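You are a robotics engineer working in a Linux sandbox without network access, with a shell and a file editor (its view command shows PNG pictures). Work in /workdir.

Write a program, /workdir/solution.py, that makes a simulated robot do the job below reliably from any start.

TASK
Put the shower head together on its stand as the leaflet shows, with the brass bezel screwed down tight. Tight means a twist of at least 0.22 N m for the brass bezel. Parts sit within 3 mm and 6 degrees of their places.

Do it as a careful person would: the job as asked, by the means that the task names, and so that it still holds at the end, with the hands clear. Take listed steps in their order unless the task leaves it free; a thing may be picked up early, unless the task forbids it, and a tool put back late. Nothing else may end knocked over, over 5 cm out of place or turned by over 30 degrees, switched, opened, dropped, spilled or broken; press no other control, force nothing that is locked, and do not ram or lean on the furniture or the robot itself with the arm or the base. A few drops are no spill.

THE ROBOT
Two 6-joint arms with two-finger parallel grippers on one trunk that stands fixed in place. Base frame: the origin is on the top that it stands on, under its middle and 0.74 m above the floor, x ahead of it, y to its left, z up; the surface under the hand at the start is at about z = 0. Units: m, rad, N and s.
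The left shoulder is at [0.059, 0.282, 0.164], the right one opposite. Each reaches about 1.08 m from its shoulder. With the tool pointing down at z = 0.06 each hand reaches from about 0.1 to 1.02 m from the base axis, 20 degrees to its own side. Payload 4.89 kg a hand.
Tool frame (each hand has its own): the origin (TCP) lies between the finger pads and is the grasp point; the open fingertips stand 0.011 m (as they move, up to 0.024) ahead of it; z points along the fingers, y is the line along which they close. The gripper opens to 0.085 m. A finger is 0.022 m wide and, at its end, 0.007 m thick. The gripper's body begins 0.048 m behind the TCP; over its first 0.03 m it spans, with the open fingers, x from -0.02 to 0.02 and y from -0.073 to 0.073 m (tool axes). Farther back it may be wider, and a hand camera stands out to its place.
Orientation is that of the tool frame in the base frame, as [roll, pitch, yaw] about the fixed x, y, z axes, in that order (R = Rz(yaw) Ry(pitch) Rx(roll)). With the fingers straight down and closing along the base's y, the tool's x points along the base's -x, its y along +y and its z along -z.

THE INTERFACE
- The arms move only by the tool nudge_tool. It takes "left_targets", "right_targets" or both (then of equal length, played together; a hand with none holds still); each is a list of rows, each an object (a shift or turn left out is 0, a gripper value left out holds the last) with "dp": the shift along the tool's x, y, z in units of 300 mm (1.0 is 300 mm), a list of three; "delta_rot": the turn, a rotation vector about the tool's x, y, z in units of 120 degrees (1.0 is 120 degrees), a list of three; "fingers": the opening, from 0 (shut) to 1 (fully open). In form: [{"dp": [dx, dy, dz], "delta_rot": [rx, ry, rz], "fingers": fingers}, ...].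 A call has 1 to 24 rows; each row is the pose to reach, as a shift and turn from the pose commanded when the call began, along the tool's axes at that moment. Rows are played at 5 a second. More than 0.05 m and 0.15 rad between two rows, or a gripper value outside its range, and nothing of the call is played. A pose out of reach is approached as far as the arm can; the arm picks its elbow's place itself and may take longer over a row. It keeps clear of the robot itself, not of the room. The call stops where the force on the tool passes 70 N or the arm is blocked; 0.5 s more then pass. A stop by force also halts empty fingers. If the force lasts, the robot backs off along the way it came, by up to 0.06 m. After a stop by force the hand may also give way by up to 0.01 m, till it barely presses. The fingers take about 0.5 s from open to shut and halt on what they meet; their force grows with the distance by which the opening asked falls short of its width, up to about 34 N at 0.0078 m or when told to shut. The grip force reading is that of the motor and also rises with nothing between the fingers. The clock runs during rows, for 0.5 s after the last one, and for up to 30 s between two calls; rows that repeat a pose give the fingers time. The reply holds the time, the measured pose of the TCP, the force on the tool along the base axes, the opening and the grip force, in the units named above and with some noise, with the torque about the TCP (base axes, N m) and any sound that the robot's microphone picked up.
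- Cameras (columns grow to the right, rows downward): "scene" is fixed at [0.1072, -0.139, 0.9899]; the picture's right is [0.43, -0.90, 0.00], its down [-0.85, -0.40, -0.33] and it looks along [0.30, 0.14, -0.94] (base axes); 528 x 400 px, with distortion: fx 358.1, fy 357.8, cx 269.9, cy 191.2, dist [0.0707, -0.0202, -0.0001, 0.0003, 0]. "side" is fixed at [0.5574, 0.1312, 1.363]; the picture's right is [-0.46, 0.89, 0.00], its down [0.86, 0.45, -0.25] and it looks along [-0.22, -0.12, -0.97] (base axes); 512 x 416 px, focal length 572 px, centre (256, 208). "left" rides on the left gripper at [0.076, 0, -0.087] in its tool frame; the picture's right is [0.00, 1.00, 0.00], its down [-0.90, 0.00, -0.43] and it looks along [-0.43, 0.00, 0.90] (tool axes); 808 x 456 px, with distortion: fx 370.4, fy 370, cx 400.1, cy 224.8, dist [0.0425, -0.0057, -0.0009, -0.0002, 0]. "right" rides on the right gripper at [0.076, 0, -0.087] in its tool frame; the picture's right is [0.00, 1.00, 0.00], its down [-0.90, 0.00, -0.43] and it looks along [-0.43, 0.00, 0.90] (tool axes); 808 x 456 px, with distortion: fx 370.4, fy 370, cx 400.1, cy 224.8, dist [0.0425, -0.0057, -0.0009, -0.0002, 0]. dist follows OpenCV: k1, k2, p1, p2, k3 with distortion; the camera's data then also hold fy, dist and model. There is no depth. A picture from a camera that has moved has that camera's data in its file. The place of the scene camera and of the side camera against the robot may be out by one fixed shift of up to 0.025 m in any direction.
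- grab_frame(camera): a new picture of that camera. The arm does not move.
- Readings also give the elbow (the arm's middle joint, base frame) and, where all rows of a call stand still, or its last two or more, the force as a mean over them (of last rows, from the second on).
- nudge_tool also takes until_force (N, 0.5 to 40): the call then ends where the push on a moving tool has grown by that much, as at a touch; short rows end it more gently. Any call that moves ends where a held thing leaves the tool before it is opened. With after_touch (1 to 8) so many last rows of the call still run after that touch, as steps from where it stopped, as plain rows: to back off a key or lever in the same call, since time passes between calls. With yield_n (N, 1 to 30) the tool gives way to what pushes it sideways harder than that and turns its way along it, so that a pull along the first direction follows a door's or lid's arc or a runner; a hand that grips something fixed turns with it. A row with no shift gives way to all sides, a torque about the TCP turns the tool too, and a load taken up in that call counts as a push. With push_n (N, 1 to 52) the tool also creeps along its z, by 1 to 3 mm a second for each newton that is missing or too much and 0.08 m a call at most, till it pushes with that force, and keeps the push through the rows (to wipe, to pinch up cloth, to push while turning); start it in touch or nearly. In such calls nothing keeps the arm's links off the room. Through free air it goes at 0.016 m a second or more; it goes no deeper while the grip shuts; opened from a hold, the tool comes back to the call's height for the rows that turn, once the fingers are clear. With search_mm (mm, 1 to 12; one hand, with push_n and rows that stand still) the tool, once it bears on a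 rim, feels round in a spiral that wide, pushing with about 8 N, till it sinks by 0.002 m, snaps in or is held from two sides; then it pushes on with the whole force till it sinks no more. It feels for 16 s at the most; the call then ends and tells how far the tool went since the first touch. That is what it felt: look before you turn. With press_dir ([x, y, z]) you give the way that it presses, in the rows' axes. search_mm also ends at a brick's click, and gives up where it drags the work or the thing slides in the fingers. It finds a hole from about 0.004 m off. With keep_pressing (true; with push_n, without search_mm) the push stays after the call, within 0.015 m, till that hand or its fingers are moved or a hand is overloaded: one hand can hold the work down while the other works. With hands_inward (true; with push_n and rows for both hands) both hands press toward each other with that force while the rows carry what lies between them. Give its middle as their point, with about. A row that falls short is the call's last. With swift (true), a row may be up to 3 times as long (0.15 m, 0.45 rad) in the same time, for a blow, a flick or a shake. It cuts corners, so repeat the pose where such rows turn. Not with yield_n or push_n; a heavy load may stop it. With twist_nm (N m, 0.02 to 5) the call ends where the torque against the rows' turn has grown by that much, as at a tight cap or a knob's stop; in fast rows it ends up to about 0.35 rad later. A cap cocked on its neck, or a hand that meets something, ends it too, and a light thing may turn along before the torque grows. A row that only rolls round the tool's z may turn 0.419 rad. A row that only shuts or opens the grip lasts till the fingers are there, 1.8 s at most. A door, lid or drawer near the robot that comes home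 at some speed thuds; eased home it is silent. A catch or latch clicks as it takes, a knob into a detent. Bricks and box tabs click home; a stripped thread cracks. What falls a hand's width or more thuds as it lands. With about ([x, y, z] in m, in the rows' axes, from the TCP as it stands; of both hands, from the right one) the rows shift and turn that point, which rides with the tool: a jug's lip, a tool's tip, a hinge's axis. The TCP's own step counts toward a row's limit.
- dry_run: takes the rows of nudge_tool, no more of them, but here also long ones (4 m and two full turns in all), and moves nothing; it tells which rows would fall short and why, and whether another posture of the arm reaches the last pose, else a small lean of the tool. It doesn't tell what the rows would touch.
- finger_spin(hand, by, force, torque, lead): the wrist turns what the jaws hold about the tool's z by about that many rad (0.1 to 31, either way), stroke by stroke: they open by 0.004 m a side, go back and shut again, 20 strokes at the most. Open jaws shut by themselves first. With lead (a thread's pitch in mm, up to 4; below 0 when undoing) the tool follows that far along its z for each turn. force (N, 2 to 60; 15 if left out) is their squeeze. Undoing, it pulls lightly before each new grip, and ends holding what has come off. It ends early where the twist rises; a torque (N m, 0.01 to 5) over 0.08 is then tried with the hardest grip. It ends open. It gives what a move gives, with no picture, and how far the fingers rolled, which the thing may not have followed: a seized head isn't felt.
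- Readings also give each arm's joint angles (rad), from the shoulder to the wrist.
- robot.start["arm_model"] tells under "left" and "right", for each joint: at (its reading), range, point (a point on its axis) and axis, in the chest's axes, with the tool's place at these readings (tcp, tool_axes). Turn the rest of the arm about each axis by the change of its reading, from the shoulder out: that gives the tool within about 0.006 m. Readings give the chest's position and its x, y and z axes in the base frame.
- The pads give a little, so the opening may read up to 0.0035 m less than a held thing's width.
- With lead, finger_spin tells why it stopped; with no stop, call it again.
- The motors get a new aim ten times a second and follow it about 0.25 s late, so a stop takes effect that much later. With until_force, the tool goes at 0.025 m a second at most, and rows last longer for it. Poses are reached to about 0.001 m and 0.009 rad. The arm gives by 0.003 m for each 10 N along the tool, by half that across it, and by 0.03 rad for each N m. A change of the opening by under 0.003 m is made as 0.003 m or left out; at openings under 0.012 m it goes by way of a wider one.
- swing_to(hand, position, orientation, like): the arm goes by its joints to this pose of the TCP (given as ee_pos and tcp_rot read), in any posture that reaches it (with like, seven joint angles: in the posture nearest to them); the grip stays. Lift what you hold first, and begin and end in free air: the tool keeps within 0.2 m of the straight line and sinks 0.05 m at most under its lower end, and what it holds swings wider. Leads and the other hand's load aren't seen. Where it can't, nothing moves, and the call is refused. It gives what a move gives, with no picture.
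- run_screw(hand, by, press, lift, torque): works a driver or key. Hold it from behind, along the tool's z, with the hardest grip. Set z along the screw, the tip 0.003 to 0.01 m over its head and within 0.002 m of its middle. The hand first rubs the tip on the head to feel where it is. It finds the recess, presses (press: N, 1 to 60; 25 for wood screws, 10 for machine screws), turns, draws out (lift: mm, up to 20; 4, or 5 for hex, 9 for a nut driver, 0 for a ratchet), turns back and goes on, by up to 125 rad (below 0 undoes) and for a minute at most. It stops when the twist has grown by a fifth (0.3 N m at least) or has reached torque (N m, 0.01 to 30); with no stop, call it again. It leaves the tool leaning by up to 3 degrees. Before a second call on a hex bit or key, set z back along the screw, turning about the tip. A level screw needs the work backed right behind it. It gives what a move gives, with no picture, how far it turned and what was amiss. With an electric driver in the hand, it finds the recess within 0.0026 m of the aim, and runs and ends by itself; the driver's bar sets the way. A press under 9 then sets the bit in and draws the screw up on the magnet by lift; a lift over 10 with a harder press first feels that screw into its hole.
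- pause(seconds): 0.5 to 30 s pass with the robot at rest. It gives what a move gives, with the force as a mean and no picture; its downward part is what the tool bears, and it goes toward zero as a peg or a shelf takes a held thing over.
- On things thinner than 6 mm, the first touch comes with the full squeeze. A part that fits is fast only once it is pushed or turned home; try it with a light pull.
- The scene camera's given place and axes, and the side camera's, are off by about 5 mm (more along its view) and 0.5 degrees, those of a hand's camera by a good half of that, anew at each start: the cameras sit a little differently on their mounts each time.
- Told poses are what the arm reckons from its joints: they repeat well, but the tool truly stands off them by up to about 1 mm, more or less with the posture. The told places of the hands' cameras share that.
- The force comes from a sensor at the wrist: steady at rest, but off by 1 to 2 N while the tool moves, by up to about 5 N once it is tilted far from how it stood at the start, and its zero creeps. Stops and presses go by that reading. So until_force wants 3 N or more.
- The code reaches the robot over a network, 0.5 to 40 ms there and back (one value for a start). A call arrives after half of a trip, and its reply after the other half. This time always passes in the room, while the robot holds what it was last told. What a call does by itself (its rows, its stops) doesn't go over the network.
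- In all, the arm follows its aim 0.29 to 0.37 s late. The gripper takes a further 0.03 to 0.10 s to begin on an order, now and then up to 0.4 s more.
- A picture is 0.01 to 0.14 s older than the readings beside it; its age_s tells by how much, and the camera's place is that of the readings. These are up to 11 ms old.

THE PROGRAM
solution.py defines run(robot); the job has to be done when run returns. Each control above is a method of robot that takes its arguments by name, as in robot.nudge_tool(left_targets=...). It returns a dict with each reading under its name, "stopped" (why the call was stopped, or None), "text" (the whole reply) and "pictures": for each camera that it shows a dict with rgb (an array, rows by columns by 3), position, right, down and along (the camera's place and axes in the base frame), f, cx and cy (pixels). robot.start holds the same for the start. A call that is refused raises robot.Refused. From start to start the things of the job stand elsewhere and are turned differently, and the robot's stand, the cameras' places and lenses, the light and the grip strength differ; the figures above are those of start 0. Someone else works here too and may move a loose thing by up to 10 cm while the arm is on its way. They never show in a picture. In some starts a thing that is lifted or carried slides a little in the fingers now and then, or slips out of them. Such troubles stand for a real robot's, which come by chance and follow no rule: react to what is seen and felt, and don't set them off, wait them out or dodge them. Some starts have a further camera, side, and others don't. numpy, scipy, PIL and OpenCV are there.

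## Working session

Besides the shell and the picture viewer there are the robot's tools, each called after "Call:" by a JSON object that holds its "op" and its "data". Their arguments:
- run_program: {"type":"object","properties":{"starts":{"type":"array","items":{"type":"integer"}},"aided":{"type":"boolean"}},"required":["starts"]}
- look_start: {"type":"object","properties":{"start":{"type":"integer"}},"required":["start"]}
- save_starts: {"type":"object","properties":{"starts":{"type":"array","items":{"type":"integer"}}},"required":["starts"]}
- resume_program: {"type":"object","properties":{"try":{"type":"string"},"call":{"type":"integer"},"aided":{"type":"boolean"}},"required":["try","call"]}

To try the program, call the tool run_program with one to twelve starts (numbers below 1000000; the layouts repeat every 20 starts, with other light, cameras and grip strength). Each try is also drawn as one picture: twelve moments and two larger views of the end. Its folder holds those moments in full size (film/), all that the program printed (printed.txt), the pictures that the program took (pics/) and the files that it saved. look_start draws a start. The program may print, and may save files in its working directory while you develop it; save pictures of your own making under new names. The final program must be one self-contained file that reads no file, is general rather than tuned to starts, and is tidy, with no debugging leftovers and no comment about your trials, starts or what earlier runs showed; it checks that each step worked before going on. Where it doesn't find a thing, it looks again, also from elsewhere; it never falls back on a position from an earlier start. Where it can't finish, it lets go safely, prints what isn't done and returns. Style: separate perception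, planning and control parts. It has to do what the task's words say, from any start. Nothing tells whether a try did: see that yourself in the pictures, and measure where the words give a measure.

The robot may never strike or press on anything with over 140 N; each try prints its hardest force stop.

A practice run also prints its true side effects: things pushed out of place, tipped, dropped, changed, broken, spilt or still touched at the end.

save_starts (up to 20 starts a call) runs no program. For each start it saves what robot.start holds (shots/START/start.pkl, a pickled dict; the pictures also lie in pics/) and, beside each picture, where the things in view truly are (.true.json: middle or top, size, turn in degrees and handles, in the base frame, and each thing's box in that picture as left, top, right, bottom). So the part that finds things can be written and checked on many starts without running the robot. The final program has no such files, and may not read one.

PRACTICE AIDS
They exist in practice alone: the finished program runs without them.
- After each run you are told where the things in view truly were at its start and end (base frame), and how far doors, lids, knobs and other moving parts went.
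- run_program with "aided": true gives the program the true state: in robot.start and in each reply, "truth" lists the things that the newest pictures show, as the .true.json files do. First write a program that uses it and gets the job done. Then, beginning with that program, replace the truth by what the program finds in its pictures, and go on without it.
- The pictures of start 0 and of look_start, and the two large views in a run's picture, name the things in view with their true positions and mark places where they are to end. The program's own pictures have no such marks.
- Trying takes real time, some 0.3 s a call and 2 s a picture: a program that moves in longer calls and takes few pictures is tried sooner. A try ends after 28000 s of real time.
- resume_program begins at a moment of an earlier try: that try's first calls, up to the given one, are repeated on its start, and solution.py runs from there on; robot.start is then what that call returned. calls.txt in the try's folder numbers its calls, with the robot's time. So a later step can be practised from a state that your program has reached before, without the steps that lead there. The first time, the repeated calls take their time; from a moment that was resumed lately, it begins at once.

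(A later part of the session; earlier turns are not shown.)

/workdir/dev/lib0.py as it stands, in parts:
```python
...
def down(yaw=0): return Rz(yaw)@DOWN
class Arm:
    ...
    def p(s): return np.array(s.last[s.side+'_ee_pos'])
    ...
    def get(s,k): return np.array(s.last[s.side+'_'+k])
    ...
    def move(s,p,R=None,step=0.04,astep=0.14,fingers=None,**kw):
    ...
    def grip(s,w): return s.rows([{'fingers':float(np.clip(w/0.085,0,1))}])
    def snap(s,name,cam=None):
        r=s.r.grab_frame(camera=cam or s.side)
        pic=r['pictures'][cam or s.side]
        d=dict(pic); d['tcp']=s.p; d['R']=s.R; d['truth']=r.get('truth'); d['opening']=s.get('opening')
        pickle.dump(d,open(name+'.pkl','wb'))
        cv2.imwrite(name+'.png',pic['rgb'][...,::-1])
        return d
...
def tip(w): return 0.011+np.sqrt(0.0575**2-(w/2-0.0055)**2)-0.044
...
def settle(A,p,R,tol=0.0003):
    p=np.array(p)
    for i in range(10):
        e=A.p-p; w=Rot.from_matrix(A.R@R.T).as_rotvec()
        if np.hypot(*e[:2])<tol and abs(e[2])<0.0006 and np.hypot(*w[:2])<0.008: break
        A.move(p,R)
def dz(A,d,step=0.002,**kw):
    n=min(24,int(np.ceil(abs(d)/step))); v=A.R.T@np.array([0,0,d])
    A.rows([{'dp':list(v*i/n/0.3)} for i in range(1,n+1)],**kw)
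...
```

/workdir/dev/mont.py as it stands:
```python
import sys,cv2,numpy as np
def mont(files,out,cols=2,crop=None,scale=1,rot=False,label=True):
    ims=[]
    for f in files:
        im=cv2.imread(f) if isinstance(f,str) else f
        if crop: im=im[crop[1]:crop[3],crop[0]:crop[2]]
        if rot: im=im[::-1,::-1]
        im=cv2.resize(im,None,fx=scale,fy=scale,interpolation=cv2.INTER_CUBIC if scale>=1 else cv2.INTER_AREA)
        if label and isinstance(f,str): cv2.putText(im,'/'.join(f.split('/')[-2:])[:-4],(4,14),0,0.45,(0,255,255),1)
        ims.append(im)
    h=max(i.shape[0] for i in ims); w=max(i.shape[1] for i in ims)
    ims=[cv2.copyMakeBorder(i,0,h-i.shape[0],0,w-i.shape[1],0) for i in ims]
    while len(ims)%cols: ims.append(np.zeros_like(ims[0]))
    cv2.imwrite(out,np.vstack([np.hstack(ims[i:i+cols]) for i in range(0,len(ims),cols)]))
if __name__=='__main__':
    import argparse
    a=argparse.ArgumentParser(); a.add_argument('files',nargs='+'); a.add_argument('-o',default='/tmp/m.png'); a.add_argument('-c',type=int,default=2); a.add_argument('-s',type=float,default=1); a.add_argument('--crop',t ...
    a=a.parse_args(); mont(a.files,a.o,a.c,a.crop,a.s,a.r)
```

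View /tmp/m0.png

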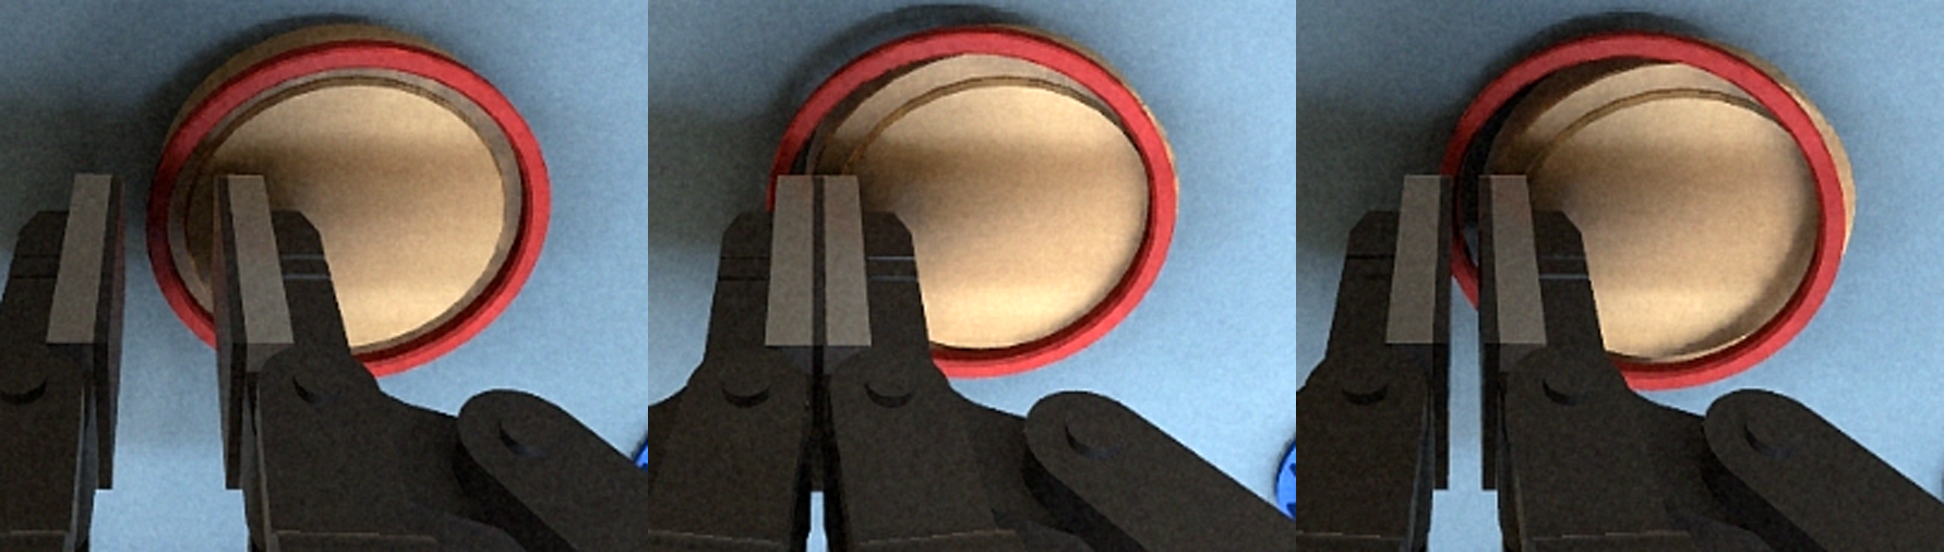

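```bash
cd /workdir; cat > dev/e6.py <<'E'
def run(robot):
    T={t['name']:t for t in robot.start['truth']}
    A=Arm(robot,'right'); R=down(0); name='sealing ring'
    def truth(name):
        A.last['truth']=A.r.grab_frame(camera='right')['truth']; return ([t for t in A.last['truth'] if t['name']==name]+[None])[0]
    def st(tag):
        t=[t for t in A.last['truth'] if t['name']==name][0]
        print(tag,'z',A.p[2],'F',A.get('wrist_force')[2],'open',A.get('opening'),A.get('gripper_force'),t['centre'],t['tilt'],(A.last['stopped'] or '')[30:60])
        return t
    c=T[name]['centre']
    A.move([A.p[0],A.p[1],0.35]); A.move([c[0],c[1],0.3],R); A.move([c[0],c[1],0.07],R); truth(name)
    for k,(zt,w,h) in enumerate([(0.012,0.0575,0.045),(0.017,0.055,0.045),(0.017,0.045,0.045),(0.017,0.0,0.045)]):
        A.grip(0.075)
        t=st('open')
        if t['tilt']>0 or np.hypot(t['centre'][0]-c[0],t['centre'][1]-c[1])>0.0015:
            for y in (1.57,0):
                A.move([c[0],c[1],0.05],down(y)); A.move([c[0],c[1],0.032],down(y)); A.grip(0.0585); A.grip(0.075); A.move([c[0],c[1],0.05],down(y))
        settle(A,[c[0],c[1],zt+tip(0.059)],R); st(f'at {zt} {w}')
        A.grip(w); st('  grip')
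        dz(A,h,0.048); t=st('  up')
        if t['centre'][2]>0.025: 
            A.last=robot.pause(seconds=3); st('  wait'); A.snap(f'g{k}_high'); dz(A,-h+0.002,0.005,until_force=4); st('  down')
    A.grip(0.07); dz(A,0.04,0.01)
E
cat dev/lib0.py dev/e6.py > solution.py
```

```text
(no output)
```

Call:
{"op": "run_program", "data": {"starts": [2], "aided": true}}

```text
start 2: the program ran to its end; ended at 45 s after 41 calls; force stops 0; side effects: none; picture: runs/013_start2/film.png
truly, at the start (base frame, m): filter screen middle [0.273, 0.098, 0.019], turned -88.0 degrees; swirl insert middle [0.376, -0.158, 0.018], turned 45.0 degrees; nozzle plate middle [0.493, -0.002, 0.018], turned 51.0 degrees; sealing ring middle [0.315, -0.24, 0.021], turned -90.0 degrees; brass bezel middle [0.44, -0.25, 0.018], turned -90.0 degrees; shower head leaflet middle [0.657, -0.054, 0.133], turned -87.0 degrees; shower head shell middle [0.335, -0.035, 0.062], turned -90.0 degrees; shower head board middle [0.37, -0.035, 0.011], turned -90.0 degrees
truly, at the end (base frame, m): filter screen middle [0.273, 0.098, 0.019], turned -88.0 degrees; swirl insert middle [0.376, -0.158, 0.018], turned 45.0 degrees; nozzle plate middle [0.493, -0.002, 0.018], turned 51.0 degrees; sealing ring middle [0.316, -0.24, 0.021], turned -79.0 degrees; brass bezel middle [0.44, -0.25, 0.018], turned -90.0 degrees; shower head shell middle [0.335, -0.035, 0.062], turned -90.0 degrees; shower head board middle [0.37, -0.035, 0.011], turned -90.0 degrees; shower head leaflet middle [0.657, -0.054, 0.133], turned -87.0 degrees
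open z 0.0696 F 0.1 open 0.0753 0.0 [0.315, -0.24, 0.021] 0 
at 0.012 0.0575 z 0.0314 F 0.2 open 0.0753 0.0 [0.315, -0.24, 0.021] 0 
  grip z 0.0314 F 0.4 open 0.0593 7.2 [0.315, -0.24, 0.021] 0 
  up z 0.0762 F -0.4 open 0.0577 0.2 [0.315, -0.239, 0.021] 0  the held thing left the tool;
open z 0.0762 F -0.1 open 0.0757 0.1 [0.315, -0.239, 0.021] 0 
at 0.017 0.055 z 0.0368 F 0.0 open 0.0757 0.1 [0.315, -0.239, 0.021] 0 
  grip z 0.0368 F -0.2 open 0.0593 20.0 [0.316, -0.24, 0.021] 0 
  up z 0.0817 F 0.1 open 0.053 0.1 [0.315, -0.24, 0.021] 0  the held thing left the tool;
open z 0.0818 F -0.5 open 0.0753 0.1 [0.315, -0.24, 0.021] 0 
at 0.017 0.045 z 0.0362 F -0.4 open 0.0753 0.0 [0.315, -0.24, 0.021] 0 
  grip z 0.0362 F 0.2 open 0.0593 41.6 [0.315, -0.24, 0.021] 0 
  up z 0.0811 F -0.4 open 0.0452 0.0 [0.315, -0.239, 0.021] 0  the held thing left the tool;
open z 0.0814 F -0.6 open 0.0753 0.0 [0.315, -0.239, 0.021] 0 
at 0.017 0.0 z 0.036 F 0.5 open 0.0753 0.1 [0.315, -0.239, 0.021] 0 
  grip z 0.036 F 0.5 open 0.0589 41.5 [0.315, -0.24, 0.021] 1 
  up z 0.0809 F -0.4 open 0.0047 3.5 [0.316, -0.24, 0.021] 0  the held thing left the tool;
```

```bash
cd /workdir; cat > dev/e6.py <<'E'
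def run(robot):
    T={t['name']:t for t in robot.start['truth']}
    A=Arm(robot,'right'); R=down(0); name='sealing ring'
    def truth(name):
        A.last['truth']=A.r.grab_frame(camera='right')['truth']; return ([t for t in A.last['truth'] if t['name']==name]+[None])[0]
    def st(tag):
        t=[t for t in A.last['truth'] if t['name']==name][0]
        print(tag,'p',A.p,'F',A.get('wrist_force'),'open',A.get('opening'),A.get('gripper_force'),t['centre'],t['tilt'],t['foot_top_z'],(A.last['stopped'] or '')[30:60])
        return t
    c=np.array(T[name]['centre']); c[2]=0
    A.move([A.p[0],A.p[1],0.35]); A.move([c[0],c[1],0.3],R); A.move([c[0],c[1],0.07],R); truth(name)
    th=np.radians(27); out=np.array([0,-1.,0]); up=np.array([0,0,1.]); d=0.0015; m=0.0014
    n=np.cos(th)*out-np.sin(th)*up; t=-np.sin(th)*out-np.cos(th)*up
    y=-n; Rg=np.array([np.cross(y,t),y,t]).T
    mid=c+out*(0.02564+d)+up*0.0207-0.00185*n+m*t+0.00275*n
    tcp=mid-tip(0.006)*t
    A.grip(0.013); A.move(tcp+0.02*up,Rg); settle(A,tcp+0.006*up,Rg); dz(A,-0.006,0.001,until_force=3); print(tcp); st('at'); A.snap('at')
    A.grip(0); st('  grip'); A.snap('grip')
    for i in range(3):
        dz(A,0.003); r=st('  up')
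    if r['centre'][2]>0.024: dz(A,0.03); st('  high'); A.snap('high'); A.last=robot.pause(seconds=5); st('  wait'); A.move(A.p+0.05*up,R); st('  level'); A.snap('level')
E
cat dev/lib0.py dev/e6.py > solution.py
```

```text
(no output)
```

Call:
{"op": "run_program", "data": {"starts": [2], "aided": true}}

```text
start 2: the program ran to its end; ended at 27 s after 19 calls; force stops 0; side effects: sh seal is still touched; picture: runs/014_start2/film.png
truly, at the start (base frame, m): filter screen middle [0.273, 0.098, 0.019], turned -88.0 degrees; swirl insert middle [0.376, -0.158, 0.018], turned 45.0 degrees; nozzle plate middle [0.493, -0.002, 0.018], turned 51.0 degrees; sealing ring middle [0.315, -0.24, 0.021], turned -90.0 degrees; brass bezel middle [0.44, -0.25, 0.018], turned -90.0 degrees; shower head leaflet middle [0.657, -0.054, 0.133], turned -87.0 degrees; shower head shell middle [0.335, -0.035, 0.062], turned -90.0 degrees; shower head board middle [0.37, -0.035, 0.011], turned -90.0 degrees
truly, at the end (base frame, m): filter screen middle [0.273, 0.098, 0.019], turned -88.0 degrees; swirl insert middle [0.376, -0.158, 0.018], turned 45.0 degrees; nozzle plate middle [0.493, -0.002, 0.018], turned 51.0 degrees; sealing ring middle [0.315, -0.254, 0.095], turned -90.0 degrees; brass bezel middle [0.44, -0.25, 0.018], turned -90.0 degrees; shower head shell middle [0.335, -0.035, 0.062], turned -90.0 degrees; shower head board middle [0.37, -0.035, 0.011], turned -90.0 degrees; shower head leaflet middle [0.657, -0.054, 0.133], turned -87.0 degrees
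[ 0.315  -0.2784  0.0408]
at p [ 0.3152 -0.2786  0.0403] F [-0.5 -0.7  0.3] open 0.0133 0.1 [0.315, -0.24, 0.021] 0 [0.019, 0.023] 
  grip p [ 0.3154 -0.2788  0.0406] F [-0.4 -0.9  1.3] open 0.0043 38.3 [0.315, -0.241, 0.021] 2 [0.018, 0.024] 
  up p [ 0.3149 -0.2786  0.0438] F [-0.6 -0.7 -0.4] open 0.0043 39.1 [0.315, -0.241, 0.023] 1 [0.021, 0.026] 
  up p [ 0.3148 -0.2787  0.0465] F [-0.6 -0.6 -0.5] open 0.0043 38.1 [0.315, -0.241, 0.026] 1 [0.024, 0.029] 
  up p [ 0.3148 -0.2789  0.0495] F [-1.  -0.5 -0.4] open 0.0043 38.5 [0.315, -0.241, 0.029] 1 [0.027, 0.031] 
  high p [ 0.3148 -0.2789  0.0796] F [-0.7 -0.6 -0.7] open 0.0043 38.5 [0.315, -0.241, 0.059] 1 [0.057, 0.062] 
  wait p [ 0.3148 -0.2789  0.0797] F [-0.5 -0.1 -0.9] open 0.0043 38.5 [0.315, -0.241, 0.06] 1 [0.057, 0.062] 
  level p [ 0.3147 -0.2788  0.1297] F [-0.4 -0.5 -0.4] open 0.0043 38.1 [0.315, -0.254, 0.095] 26 [0.08, 0.109]
```

```bash
cd /workdir; D=$(ls -d runs/* | tail -1); python3 dev/mont.py $(ls $D/{at,grip,high,level}.png 2>/dev/null) -c 4 --crop 330 190 600 420 -s 1.8 -o /tmp/m0.png
```

```text
(no output)
```

View /tmp/m0.png

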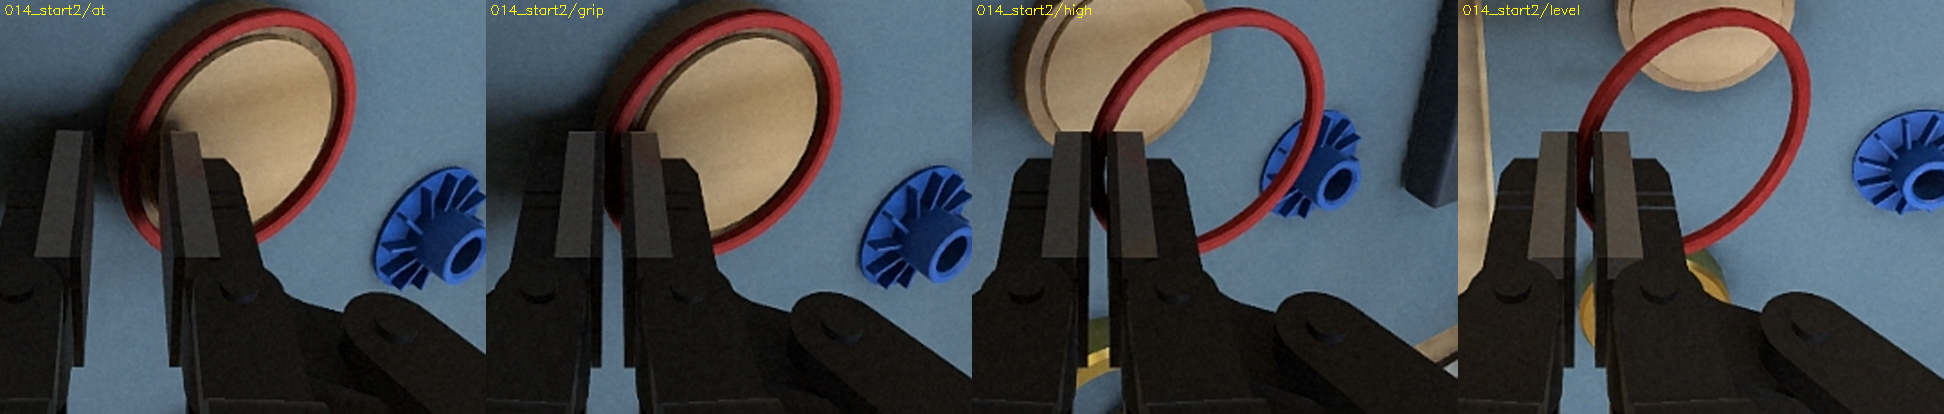

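```bash
cd /workdir && ls && ls dev runs && cat dev/lib0.py && cat dev/e5.py && cat dev/e6.py
```

```text
dev
pics
runs
shots
solution.py
start0
dev:
e1.py
e2.py
e3.py
e4.py
e5.py
e6.py
geo.py
lib0.py
mont.py

runs:
002_start4
003_start4
004_start8
005_start8
006_start8
007_start8
008_start8
009_start8
010_start2
010_start8
011_start2
012_start2
013_start2
014_start2
import numpy as np, cv2, pickle, json
from scipy.spatial.transform import Rotation as Rot
np.set_printoptions(precision=4,suppress=True,linewidth=200)
DOWN=np.diag([-1.,1.,-1.])
def Rz(a): return Rot.from_euler('z',a).as_matrix()
def Ry(a): return Rot.from_euler('y',a).as_matrix()
def Rx(a): return Rot.from_euler('x',a).as_matrix()
def down(yaw=0): return Rz(yaw)@DOWN
class Arm:
    def __init__(s,robot,side):
        s.r=robot; s.side=side; s.last=robot.start; s.n=0
    @property
    def p(s): return np.array(s.last[s.side+'_ee_pos'])
    @property
    def R(s): return Rot.from_euler('xyz',s.last[s.side+'_tcp_rot']).as_matrix()
    def get(s,k): return np.array(s.last[s.side+'_'+k])
    def rows(s,rows,**kw):
        s.last=s.r.nudge_tool(**{s.side+'_targets':rows},**kw); return s.last
    def move(s,p,R=None,step=0.04,astep=0.14,fingers=None,**kw):
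        for _ in range(4):
            R0=s.R; Rt=R0 if R is None else R
            d=R0.T@(np.array(p)-s.p); w=Rot.from_matrix(R0.T@Rt).as_rotvec()
            n=max(1,int(np.ceil(max(np.linalg.norm(d)/step,np.linalg.norm(w)/astep))))
            rows=[]
            for i in range(1,min(n,24)+1):
                row={'dp':list(d*i/n/0.3),'delta_rot':list(w*i/n/np.radians(120))}
                if fingers is not None: row['fingers']=fingers
                rows.append(row)
            s.rows(rows,**kw)
            if n<=24 or s.last['stopped']: break
        return s.last
    def grip(s,w): return s.rows([{'fingers':float(np.clip(w/0.085,0,1))}])
    def snap(s,name,cam=None):
        r=s.r.grab_frame(camera=cam or s.side)
        pic=r['pictures'][cam or s.side]
        d=dict(pic); d['tcp']=s.p; d['R']=s.R; d['truth']=r.get('truth'); d['opening']=s.get('opening')
        pickle.dump(d,open(name+'.pkl','wb'))
        cv2.imwrite(name+'.png',pic['rgb'][...,::-1])
        return d
    def show(s,tag=''):
        print(tag,'t',s.last['clock'],'p',s.p,'rpy',s.get('tcp_rot'),'F',s.get('wrist_force'),'T',s.get('wrist_torque'),'open',s.get('opening'),'gf',s.get('gripper_force'),'stop',s.last['stopped'])
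def tip(w): return 0.011+np.sqrt(0.0575**2-(w/2-0.0055)**2)-0.044
def note(A):
    ls=[l for l in A.last['text'].split('\n') if not l.startswith(('left_','right_','chest','clock')) and 'joints allow' not in l]
    if ls: print('   NOTE',ls)
def settle(A,p,R,tol=0.0003):
    p=np.array(p)
    for i in range(10):
        e=A.p-p; w=Rot.from_matrix(A.R@R.T).as_rotvec()
        if np.hypot(*e[:2])<tol and abs(e[2])<0.0006 and np.hypot(*w[:2])<0.008: break
        A.move(p,R)
def dz(A,d,step=0.002,**kw):
    n=min(24,int(np.ceil(abs(d)/step))); v=A.R.T@np.array([0,0,d])
    A.rows([{'dp':list(v*i/n/0.3)} for i in range(1,n+1)],**kw)
def tr(A,name):
    t=[t for t in A.last.get('truth',[]) if t['name']==name]
    print('   truth',[(x['centre'],x['yaw'],x['tilt'],x['foot_top_z']) for x in t])
def run(robot):
    T={t['name']:t for t in robot.start['truth']}
    L=Arm(robot,'left'); A=Arm(robot,'right')
    sh=np.array(T['shower head shell']['centre'])
    L.move([0.45,0.45,0.40],down()); A.move([A.p[0],A.p[1],0.4]); A.move([0.4,-0.2,0.35],down())
    def truth(name):
        A.last['truth']=A.r.grab_frame(camera='right')['truth']; tr(A,name); return ([t for t in A.last['truth'] if t['name']==name]+[None])[0]
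    for name,w,ztip,yaw in [('filter screen',0.012,0.017,0),('swirl insert',0.020,0.0195,0),('nozzle plate',0.041,0.016,0),('sealing ring',0.059,0.018,0),('brass bezel',0.060,0.014,0)]:
        c=T[name]['centre']; n=name.split()[0]; R=down(yaw)
        A.move([c[0],c[1],0.2],R); c=truth(name)['centre']; A.grip(w+0.012)
        A.move([c[0],c[1],0.07],R); c=truth(name)['centre']; A.move([c[0],c[1],0.07],R); settle(A,[c[0],c[1],ztip+tip(w)+0.01],R); dz(A,-0.01); A.show('at'); 
        A.grip(w-0.008); A.show('grip'); note(A); zg=A.p[2]
        dz(A,0.02); A.show('lift'); note(A); A.snap(n+'_held'); A.move([c[0],c[1],0.2],R); A.move([sh[0],sh[1],0.2],R); note(A)
        z0=zg-0.01+(0.132 if n in('sealing','brass') else 0.12)
        if n=='sealing': z0-=0.009
        if n=='swirl': z0+=0.003
        A.move([sh[0],sh[1],z0],R); settle(A,[sh[0],sh[1],z0],R); A.snap(n+'_over'); truth(name)
        dz(A,-0.04,until_force=5); A.show('touch'); print('   foot z',A.p[2]-zg+0.01+(0.009 if n=='sealing' else 0)); note(A); truth(name); A.snap(n+'_in')
        if n=='brass': return
        A.rows([{}]*6,push_n=10); A.show('push');  print('   foot z',A.p[2]-zg+0.01+(0.009 if n=='sealing' else 0)); note(A); truth(name)
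        dz(A,0.003)
        A.grip(w+0.005); note(A); dz(A,0.04,0.005); truth(name); A.snap(n+'_done'); A.move([sh[0],sh[1],0.2],R)
def run(robot):
    T={t['name']:t for t in robot.start['truth']}
    A=Arm(robot,'right'); R=down(0); name='sealing ring'
    def truth(name):
        A.last['truth']=A.r.grab_frame(camera='right')['truth']; return ([t for t in A.last['truth'] if t['name']==name]+[None])[0]
    def st(tag):
        t=[t for t in A.last['truth'] if t['name']==name][0]
        print(tag,'p',A.p,'F',A.get('wrist_force'),'open',A.get('opening'),A.get('gripper_force'),t['centre'],t['tilt'],t['foot_top_z'],(A.last['stopped'] or '')[30:60])
        return t
    c=np.array(T[name]['centre']); c[2]=0
    A.move([A.p[0],A.p[1],0.35]); A.move([c[0],c[1],0.3],R); A.move([c[0],c[1],0.07],R); truth(name)
    th=np.radians(27); out=np.array([0,-1.,0]); up=np.array([0,0,1.]); d=0.0015; m=0.0014
    n=np.cos(th)*out-np.sin(th)*up; t=-np.sin(th)*out-np.cos(th)*up
    y=-n; Rg=np.array([np.cross(y,t),y,t]).T
    mid=c+out*(0.02564+d)+up*0.0207-0.00185*n+m*t+0.00275*n
    tcp=mid-tip(0.006)*t
    A.grip(0.013); A.move(tcp+0.02*up,Rg); settle(A,tcp+0.006*up,Rg); dz(A,-0.006,0.001,until_force=3); print(tcp); st('at'); A.snap('at')
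    A.grip(0); st('  grip'); A.snap('grip')
    for i in range(3):
        dz(A,0.003); r=st('  up')
    if r['centre'][2]>0.024: dz(A,0.03); st('  high'); A.snap('high'); A.last=robot.pause(seconds=5); st('  wait'); A.move(A.p+0.05*up,R); st('  level'); A.snap('level')
```

```bash
cd /workdir && cat dev/geo.py && cat dev/mont.py && ls runs/007_start8 runs/014_start2 && cat runs/014_start2/calls.txt | cut -c1-200
```

```text
import numpy as np, cv2, pickle
from scipy.spatial.transform import Rotation as Rot
from scipy.optimize import least_squares
from scipy.ndimage import map_coordinates
np.set_printoptions(precision=4,suppress=True,linewidth=200)
class V:
    def __init__(s,f):
        d=pickle.load(open(f,'rb')); s.d=d; s.rgb=d['rgb']; s.R0=np.array([d['right'],d['down'],d['along']]).T; s.p0=np.array(d['position'])
        u,_,vt=np.linalg.svd(s.R0); s.R0=u@vt
        s.lab=cv2.GaussianBlur(cv2.cvtColor(s.rgb.astype(np.float32)/255,cv2.COLOR_RGB2Lab),(0,0),0.8)
        s.c=np.zeros(6)
    def proj(s,P,c=None):
        c=s.c if c is None else c
        q=((P-s.p0)@s.R0-c[:3])@Rot.from_rotvec(c[3:]).as_matrix()
        x,y=q[...,0]/q[...,2],q[...,1]/q[...,2]; k1,k2,p1,p2,k3=s.d['dist']; r2=x*x+y*y; g=1+k1*r2+k2*r2*r2
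        return np.stack([s.d['f']*(x*g+2*p1*x*y+p2*(r2+2*x*x))+s.d['cx'],s.d['fy']*(y*g+p1*(r2+2*y*y)+2*p2*x*y)+s.d['cy']],-1)
    def samp(s,uv): return np.stack([map_coordinates(s.lab[...,k],[uv[...,1],uv[...,0]],order=1,mode='nearest') for k in range(3)],-1)
def circ(c,r,z,a): return np.stack([c[0]+r*np.cos(a),c[1]+r*np.sin(a),z+0*a],-1)
def draw(v,Ps,box,sc=4,gain=1.0):
    im=cv2.resize(np.clip(v.rgb[box[1]:box[3],box[0]:box[2],::-1]*gain,0,255).astype(np.uint8),None,fx=sc,fy=sc,interpolation=cv2.INTER_CUBIC)
    for P in Ps:
        for u in (v.proj(P)-box[:2]+0.5)*sc-0.5: cv2.circle(im,tuple(np.round(u).astype(int)),1,(0,255,0),-1)
    return im
def normals(v,P,T,c=None):
    u=v.proj(P,c); t=v.proj(P+1e-4*T,c)-u; t/=np.linalg.norm(t,axis=1,keepdims=True); return u,np.stack([t[:,1],-t[:,0]],1)
def edges(v,u,n,w):
    ts=np.arange(-w-1,w+1.01,0.5); L=v.samp(u[:,None]+ts[None,:,None]*n[:,None]); g=np.linalg.norm(L[:,2:]-L[:,:-2],axis=2); ts=ts[1:-1]
    pk=(g[:,1:-1]>=g[:,:-2])&(g[:,1:-1]>g[:,2:]); sc=np.where(pk,np.sqrt(g[:,1:-1])*np.exp(-0.5*(ts[1:-1]/w)**2*2),0); k=sc.argmax(1)+1; i=np.arange(len(u))
    a,b,c=g[i,k-1],g[i,k],g[i,k+1]; t=ts[k]+0.5*0.5*(a-c)/np.minimum(a-2*b+c,-1e-6)
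    ok=(sc.max(1)>0)&(b>1.2)&(u[:,0]>5)&(u[:,0]<802)&(u[:,1]>5)&(u[:,1]<450)
    return u+t[:,None]*n,ok
def arc(v,c,r,z,a0,a1,n=60):
    az=np.arctan2(v.p0[1]-c[1],v.p0[0]-c[0]); a=az+np.radians(np.linspace(a0,a1,n)); return circ(c,r,z,a),np.stack([-np.sin(a),np.cos(a),0*a],1)
def ba(vs,model,x0,ws,prior=None,cam=None):
    x=np.array(x0,float)
    for w in ws:
        obs=[]
        for v in vs:
            P,T=model(v,x); u,n=normals(v,P,T,x[:6]); e,ok=edges(v,u,n,w); obs.append((e,n,ok))
        def res(x):
            r=[(((v.proj(model(v,x)[0],x[:6])-e)*n).sum(1))[ok] for v,(e,n,ok) in zip(vs,obs)]
            return np.concatenate(r+[(x-x0)/prior])
        s=least_squares(res,x,loss='cauchy',f_scale=max(0.4,w/5),x_scale=1e-3); x=s.x
    for v in vs: v.c=x[:6]
    print('med res',np.median(np.abs(s.fun)))
    return x
def rzmap(vs,c,rs,zs):
    a=np.linspace(0,2*np.pi,90,endpoint=False); E=np.zeros((len(zs),len(rs)))
    T=np.stack([-np.sin(a),np.cos(a),0*a],1)
    for v in vs:
        for i,z in enumerate(zs):
            P=np.concatenate([circ(c,r,z,a) for r in rs]); u,n=normals(v,P,np.tile(T,(len(rs),1)))
            g=np.linalg.norm(v.samp(u+0.5*n)-v.samp(u-0.5*n),axis=1); E[i]+=np.sqrt(g).reshape(len(rs),-1).mean(1)
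    return E/len(vs)
def peaks(E,rs,zs,k=10):
    from scipy.ndimage import maximum_filter
    m=(E==maximum_filter(E,5)); I=np.argwhere(m); I=I[np.argsort(-E[m])][:k]
    return [(round(rs[j]*1e3,2),round(zs[i]*1e3,2),round(float(E[i,j]),2)) for i,j in I]
import sys,cv2,numpy as np
def mont(files,out,cols=2,crop=None,scale=1,rot=False,label=True):
    ims=[]
    for f in files:
        im=cv2.imread(f) if isinstance(f,str) else f
        if crop: im=im[crop[1]:crop[3],crop[0]:crop[2]]
        if rot: im=im[::-1,::-1]
        im=cv2.resize(im,None,fx=scale,fy=scale,interpolation=cv2.INTER_CUBIC if scale>=1 else cv2.INTER_AREA)
        if label and isinstance(f,str): cv2.putText(im,'/'.join(f.split('/')[-2:])[:-4],(4,14),0,0.45,(0,255,255),1)
        ims.append(im)
    h=max(i.shape[0] for i in ims); w=max(i.shape[1] for i in ims)
    ims=[cv2.copyMakeBorder(i,0,h-i.shape[0],0,w-i.shape[1],0) for i in ims]
    while len(ims)%cols: ims.append(np.zeros_like(ims[0]))
    cv2.imwrite(out,np.vstack([np.hstack(ims[i:i+cols]) for i in range(0,len(ims),cols)]))
if __name__=='__main__':
    import argparse
    a=argparse.ArgumentParser(); a.add_argument('files',nargs='+'); a.add_argument('-o',default='/tmp/m.png'); a.add_argument('-c',type=int,default=2); a.add_argument('-s',type=float,default=1); a.add_argument('--crop',type=int,nargs=4); a.add_argument('-r',action='store_true')
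    a=a.parse_args(); mont(a.files,a.o,a.c,a.crop,a.s,a.r)
runs/007_start8:
brass_held.pkl
brass_held.png
brass_in.pkl
brass_in.png
brass_over.pkl
brass_over.png
calls.txt
film
film.png
filter_done.pkl
filter_done.png
filter_held.pkl
filter_held.png
filter_in.pkl
filter_in.png
filter_over.pkl
filter_over.png
nozzle_done.pkl
nozzle_done.png
nozzle_held.pkl
nozzle_held.png
nozzle_in.pkl
nozzle_in.png
nozzle_over.pkl
nozzle_over.png
pics
printed.txt
sealing_done.pkl
sealing_done.png
sealing_held.pkl
sealing_held.png
sealing_in.pkl
sealing_in.png
sealing_over.pkl
sealing_over.png
solution.py
swirl_done.pkl
swirl_done.png
swirl_held.pkl
swirl_held.png
swirl_in.pkl
swirl_in.png
swirl_over.pkl
swirl_over.png

runs/014_start2:
at.pkl
at.png
calls.txt
film
film.png
grip.pkl
grip.png
high.pkl
high.png
level.pkl
level.png
pics
printed.txt
solution.py
1 1.1 s nudge_tool
2 3.9 s nudge_tool
3 5.8 s nudge_tool
4 5.8 s grab_frame
5 7.2 s nudge_tool
6 8.7 s nudge_tool
7 9.6 s nudge_tool
8 11.6 s nudge_tool
9 11.6 s grab_frame
10 12.8 s nudge_tool
11 12.8 s grab_frame
12 13.9 s nudge_tool
13 15.1 s nudge_tool
14 16.2 s nudge_tool
15 19.9 s nudge_tool
16 20.0 s grab_frame
17 25.5 s pause
18 27.1 s nudge_tool
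19 27.1 s grab_frame
```

View /workdir/start0/pics/000_scene.png

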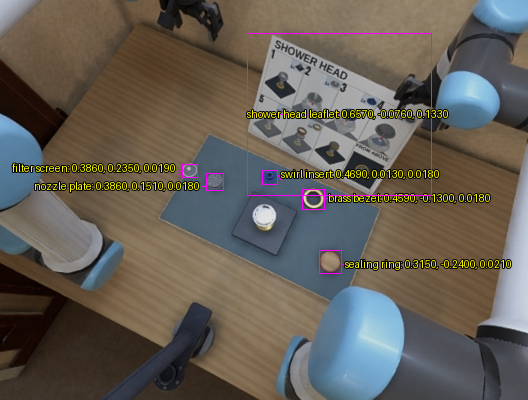

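```bash
cd /workdir && python dev/mont.py runs/007_start8/nozzle_done.png runs/007_start8/brass_in.png runs/014_start2/at.png runs/014_start2/level.png -o /tmp/m.png -c 2 && cat runs/007_start8/printed.txt | cut -c1-260 | tail -60; ls runs/002_start4
```

```text
   foot z 0.09580000000000001
   NOTE ["stopped in row 15 (right hand): the force on the tool changed by as much as was asked; the commanded pose now lies on the row's line, as far along as the tool got"]
   truth [([0.335, -0.035, 0.105], 34.0, 0, [0.096, 0.113])]
push t 39.3 p [ 0.3351 -0.0351  0.1278] rpy [-3.135  0.003  3.14 ] F [-2.1 -2.5 10.7] T [0.07 0.04 0.  ] open 0.0121 gf 22.3 stop None
   foot z 0.0957
   truth [([0.336, -0.035, 0.105], 34.0, 0, [0.096, 0.113])]
   truth [([0.336, -0.035, 0.105], 34.0, 0, [0.096, 0.113])]
   truth [([0.453, -0.065, 0.018], 154.0, 0, [0.01, 0.026])]
   truth [([0.453, -0.065, 0.018], 154.0, 0, [0.01, 0.026])]
at t 54.7 p [ 0.453  -0.0649  0.0441] rpy [3.14  0.002 3.141] F [-0.4  0.1  0.7] T [ 0.   -0.06  0.  ] open 0.0316 gf 0.0 stop None
grip t 55.8 p [ 0.453  -0.0649  0.0441] rpy [3.142 0.002 3.141] F [-0.3 -0.1  0.6] T [ 0.02 -0.04  0.01] open 0.0201 gf 30.8 stop None
lift t 58.4 p [ 0.4533 -0.0647  0.0634] rpy [3.14  0.002 3.141] F [-0.5 -0.4 -0.1] T [ 0.05 -0.09 -0.02] open 0.0201 gf 31.0 stop None
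   truth [([0.335, -0.035, 0.131], 154.0, 0, [0.123, 0.14])]
touch t 74.6 p [ 0.335  -0.035   0.1339] rpy [ 3.135  0.004 -3.135] F [-0.7 -0.1  1.7] T [ 0.05 -0.16  0.  ] open 0.0201 gf 30.8 stop stopped in row 14 (right hand): the force on the tool changed by as much as was asked; the commanded pose now lies on the row'
   foot z 0.09979999999999999
   NOTE ["stopped in row 14 (right hand): the force on the tool changed by as much as was asked; the commanded pose now lies on the row's line, as far along as the tool got"]
   truth [([0.335, -0.035, 0.108], 154.0, 0, [0.1, 0.116])]
push t 76.6 p [ 0.3351 -0.0351  0.1336] rpy [ 3.132  0.003 -3.136] F [-0.4  0.2 10.4] T [ 0.02 -0.07 -0.01] open 0.0201 gf 30.4 stop None
   foot z 0.09949999999999999
   truth [([0.335, -0.035, 0.108], 154.0, 0, [0.099, 0.116])]
   truth [([0.335, -0.035, 0.108], 154.0, 0, [0.1, 0.116])]
   truth [([0.485, 0.035, 0.018], -178.0, 0, [0.01, 0.025])]
   truth [([0.485, 0.035, 0.018], -178.0, 0, [0.01, 0.025])]
at t 97.6 p [0.4853 0.0352 0.038 ] rpy [-3.14   0.007  3.14 ] F [ 0.  -0.5  0.5] T [0.09 0.   0.01] open 0.0529 gf 0.1 stop None
grip t 99.3 p [0.4853 0.0352 0.0381] rpy [-3.14   0.007  3.14 ] F [ 0.2 -0.7  1.3] T [0.1  0.01 0.  ] open 0.042 gf 30.8 stop None
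lift t 102.0 p [0.4847 0.0351 0.0579] rpy [-3.14   0.007  3.14 ] F [-0.3 -0.2 -0.5] T [ 0.05 -0.05 -0.01] open 0.042 gf 30.8 stop None
   truth [([0.335, -0.035, 0.128], -178.0, 1, [0.12, 0.135])]
touch t 117.1 p [ 0.3349 -0.0344  0.1389] rpy [-3.14  -0.002  3.139] F [ 0.8 -0.2  0.5] T [0.02 0.04 0.01] open 0.042 gf 30.4 stop stopped in row 8 (right hand): the force on the tool changed by as much as was asked; the commanded pose now lies on the row's li
   foot z 0.1108
   NOTE ["stopped in row 8 (right hand): the force on the tool changed by as much as was asked; the commanded pose now lies on the row's line, as far along as the tool got"]
   truth [([0.334, -0.034, 0.119], -178.0, 0, [0.111, 0.126])]
push t 119.0 p [ 0.3351 -0.0343  0.1389] rpy [-3.142  0.     3.14 ] F [0.4 1.7 9.5] T [-0.1   0.02  0.  ] open 0.042 gf 30.2 stop None
   foot z 0.1108
   truth [([0.335, -0.034, 0.119], -178.0, 0, [0.111, 0.126])]
   truth [([0.334, -0.035, 0.119], -178.0, 0, [0.111, 0.126])]
   truth [([0.315, -0.24, 0.021], -90.0, 0, [0.019, 0.023])]
   truth [([0.315, -0.24, 0.021], -90.0, 0, [0.019, 0.023])]
at t 132.3 p [ 0.3154 -0.2396  0.0375] rpy [3.136 0.002 3.14 ] F [-0.4  0.1  0.8] T [-0.01 -0.05  0.02] open 0.0716 gf 0.0 stop None
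grip t 134.0 p [ 0.3155 -0.2396  0.0374] rpy [3.136 0.002 3.14 ] F [-0.7  0.   0.4] T [ 0.01 -0.09  0.02] open 0.0592 gf 30.1 stop None
lift t 135.2 p [ 0.3152 -0.2402  0.0409] rpy [3.138 0.    3.14 ] F [ 0.3 -0.7  0.3] T [0.13 0.03 0.  ] open 0.052 gf 0.6 stop stopped in row 3 (right hand): the held thing left the tool; the commanded pose is now the measured one
   NOTE ['stopped in row 3 (right hand): the held thing left the tool; the commanded pose is now the measured one']
   truth [([0.314, -0.24, 0.021], -91.0, 0, [0.019, 0.023])]
touch t 152.4 p [ 0.3353 -0.035   0.1221] rpy [-3.142  0.002  3.14 ] F [1.2 0.7 1.5] T [-0.04  0.14  0.01] open 0.052 gf 1.8 stop stopped in row 17 (right hand): the force on the tool changed by as much as was asked; the commanded pose now lies on the row's li
   foot z 0.10369999999999999
   NOTE ["stopped in row 17 (right hand): the force on the tool changed by as much as was asked; the commanded pose now lies on the row's line, as far along as the tool got"]
   truth [([0.314, -0.24, 0.021], -91.0, 0, [0.019, 0.023])]
push t 154.4 p [ 0.3352 -0.035   0.1221] rpy [-3.141  0.006  3.14 ] F [ 0.4  0.6 11.4] T [-0.07  0.23  0.  ] open 0.052 gf 18.5 stop None
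   foot z 0.10369999999999999
   truth [([0.314, -0.24, 0.021], -91.0, 0, [0.019, 0.023])]
   truth [([0.314, -0.24, 0.021], -91.0, 0, [0.019, 0.023])]
   truth [([0.444, -0.227, 0.018], 14.0, 0, [0.01, 0.025])]
   truth [([0.444, -0.227, 0.018], 14.0, 0, [0.01, 0.025])]
at t 174.3 p [ 0.4443 -0.2272  0.0334] rpy [3.138 0.002 3.14 ] F [ 0.  -0.4  0.7] T [ 0.08 -0.01  0.  ] open 0.0721 gf 0.0 stop None
grip t 176.0 p [ 0.4442 -0.2273  0.0335] rpy [ 3.138  0.002 -3.135] F [0.2 0.  0. ] T [ 0.04  0.   -0.01] open 0.0588 gf 30.6 stop None
lift t 178.7 p [ 0.4438 -0.2274  0.0534] rpy [ 3.138  0.002 -3.135] F [-0.2 -0.1 -1.5] T [ 0.03 -0.03 -0.01] open 0.0588 gf 30.4 stop None
   truth [([0.334, -0.034, 0.139], 13.0, 0, [0.132, 0.147])]
touch t 194.8 p [ 0.3346 -0.0351  0.1352] rpy [-3.14  0.    3.14] F [ 0.4 -1.1  1.7] T [ 0.14  0.06 -0.01] open 0.0585 gf 30.0 stop stopped in row 12 (right hand): the force on the tool changed by as much as was asked; the commanded pose now lies on the row's 
   foot z 0.11169999999999998
   NOTE ["stopped in row 12 (right hand): the force on the tool changed by as much as was asked; the commanded pose now lies on the row's line, as far along as the tool got"]
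   truth [([0.335, -0.035, 0.119], 11.0, 0, [0.112, 0.127])]
brass0.pkl
brass0.png
brass1.pkl
brass1.png
calls.txt
film
film.png
filter0.pkl
filter0.png
filter1.pkl
filter1.png
leaf0.pkl
leaf0.png
leaf1.pkl
leaf1.png
leafb0.pkl
leafb0.png
leafb1.pkl
leafb1.png
nozzle0.pkl
nozzle0.png
nozzle1.pkl
nozzle1.png
over.pkl
over.png
pics
printed.txt
sealing0.pkl
sealing0.png
sealing1.pkl
sealing1.png
shell0.pkl
shell0.png
shell1.pkl
shell1.png
shell2.pkl
shell2.png
solution.py
swirl0.pkl
swirl0.png
swirl1.pkl
swirl1.png
```

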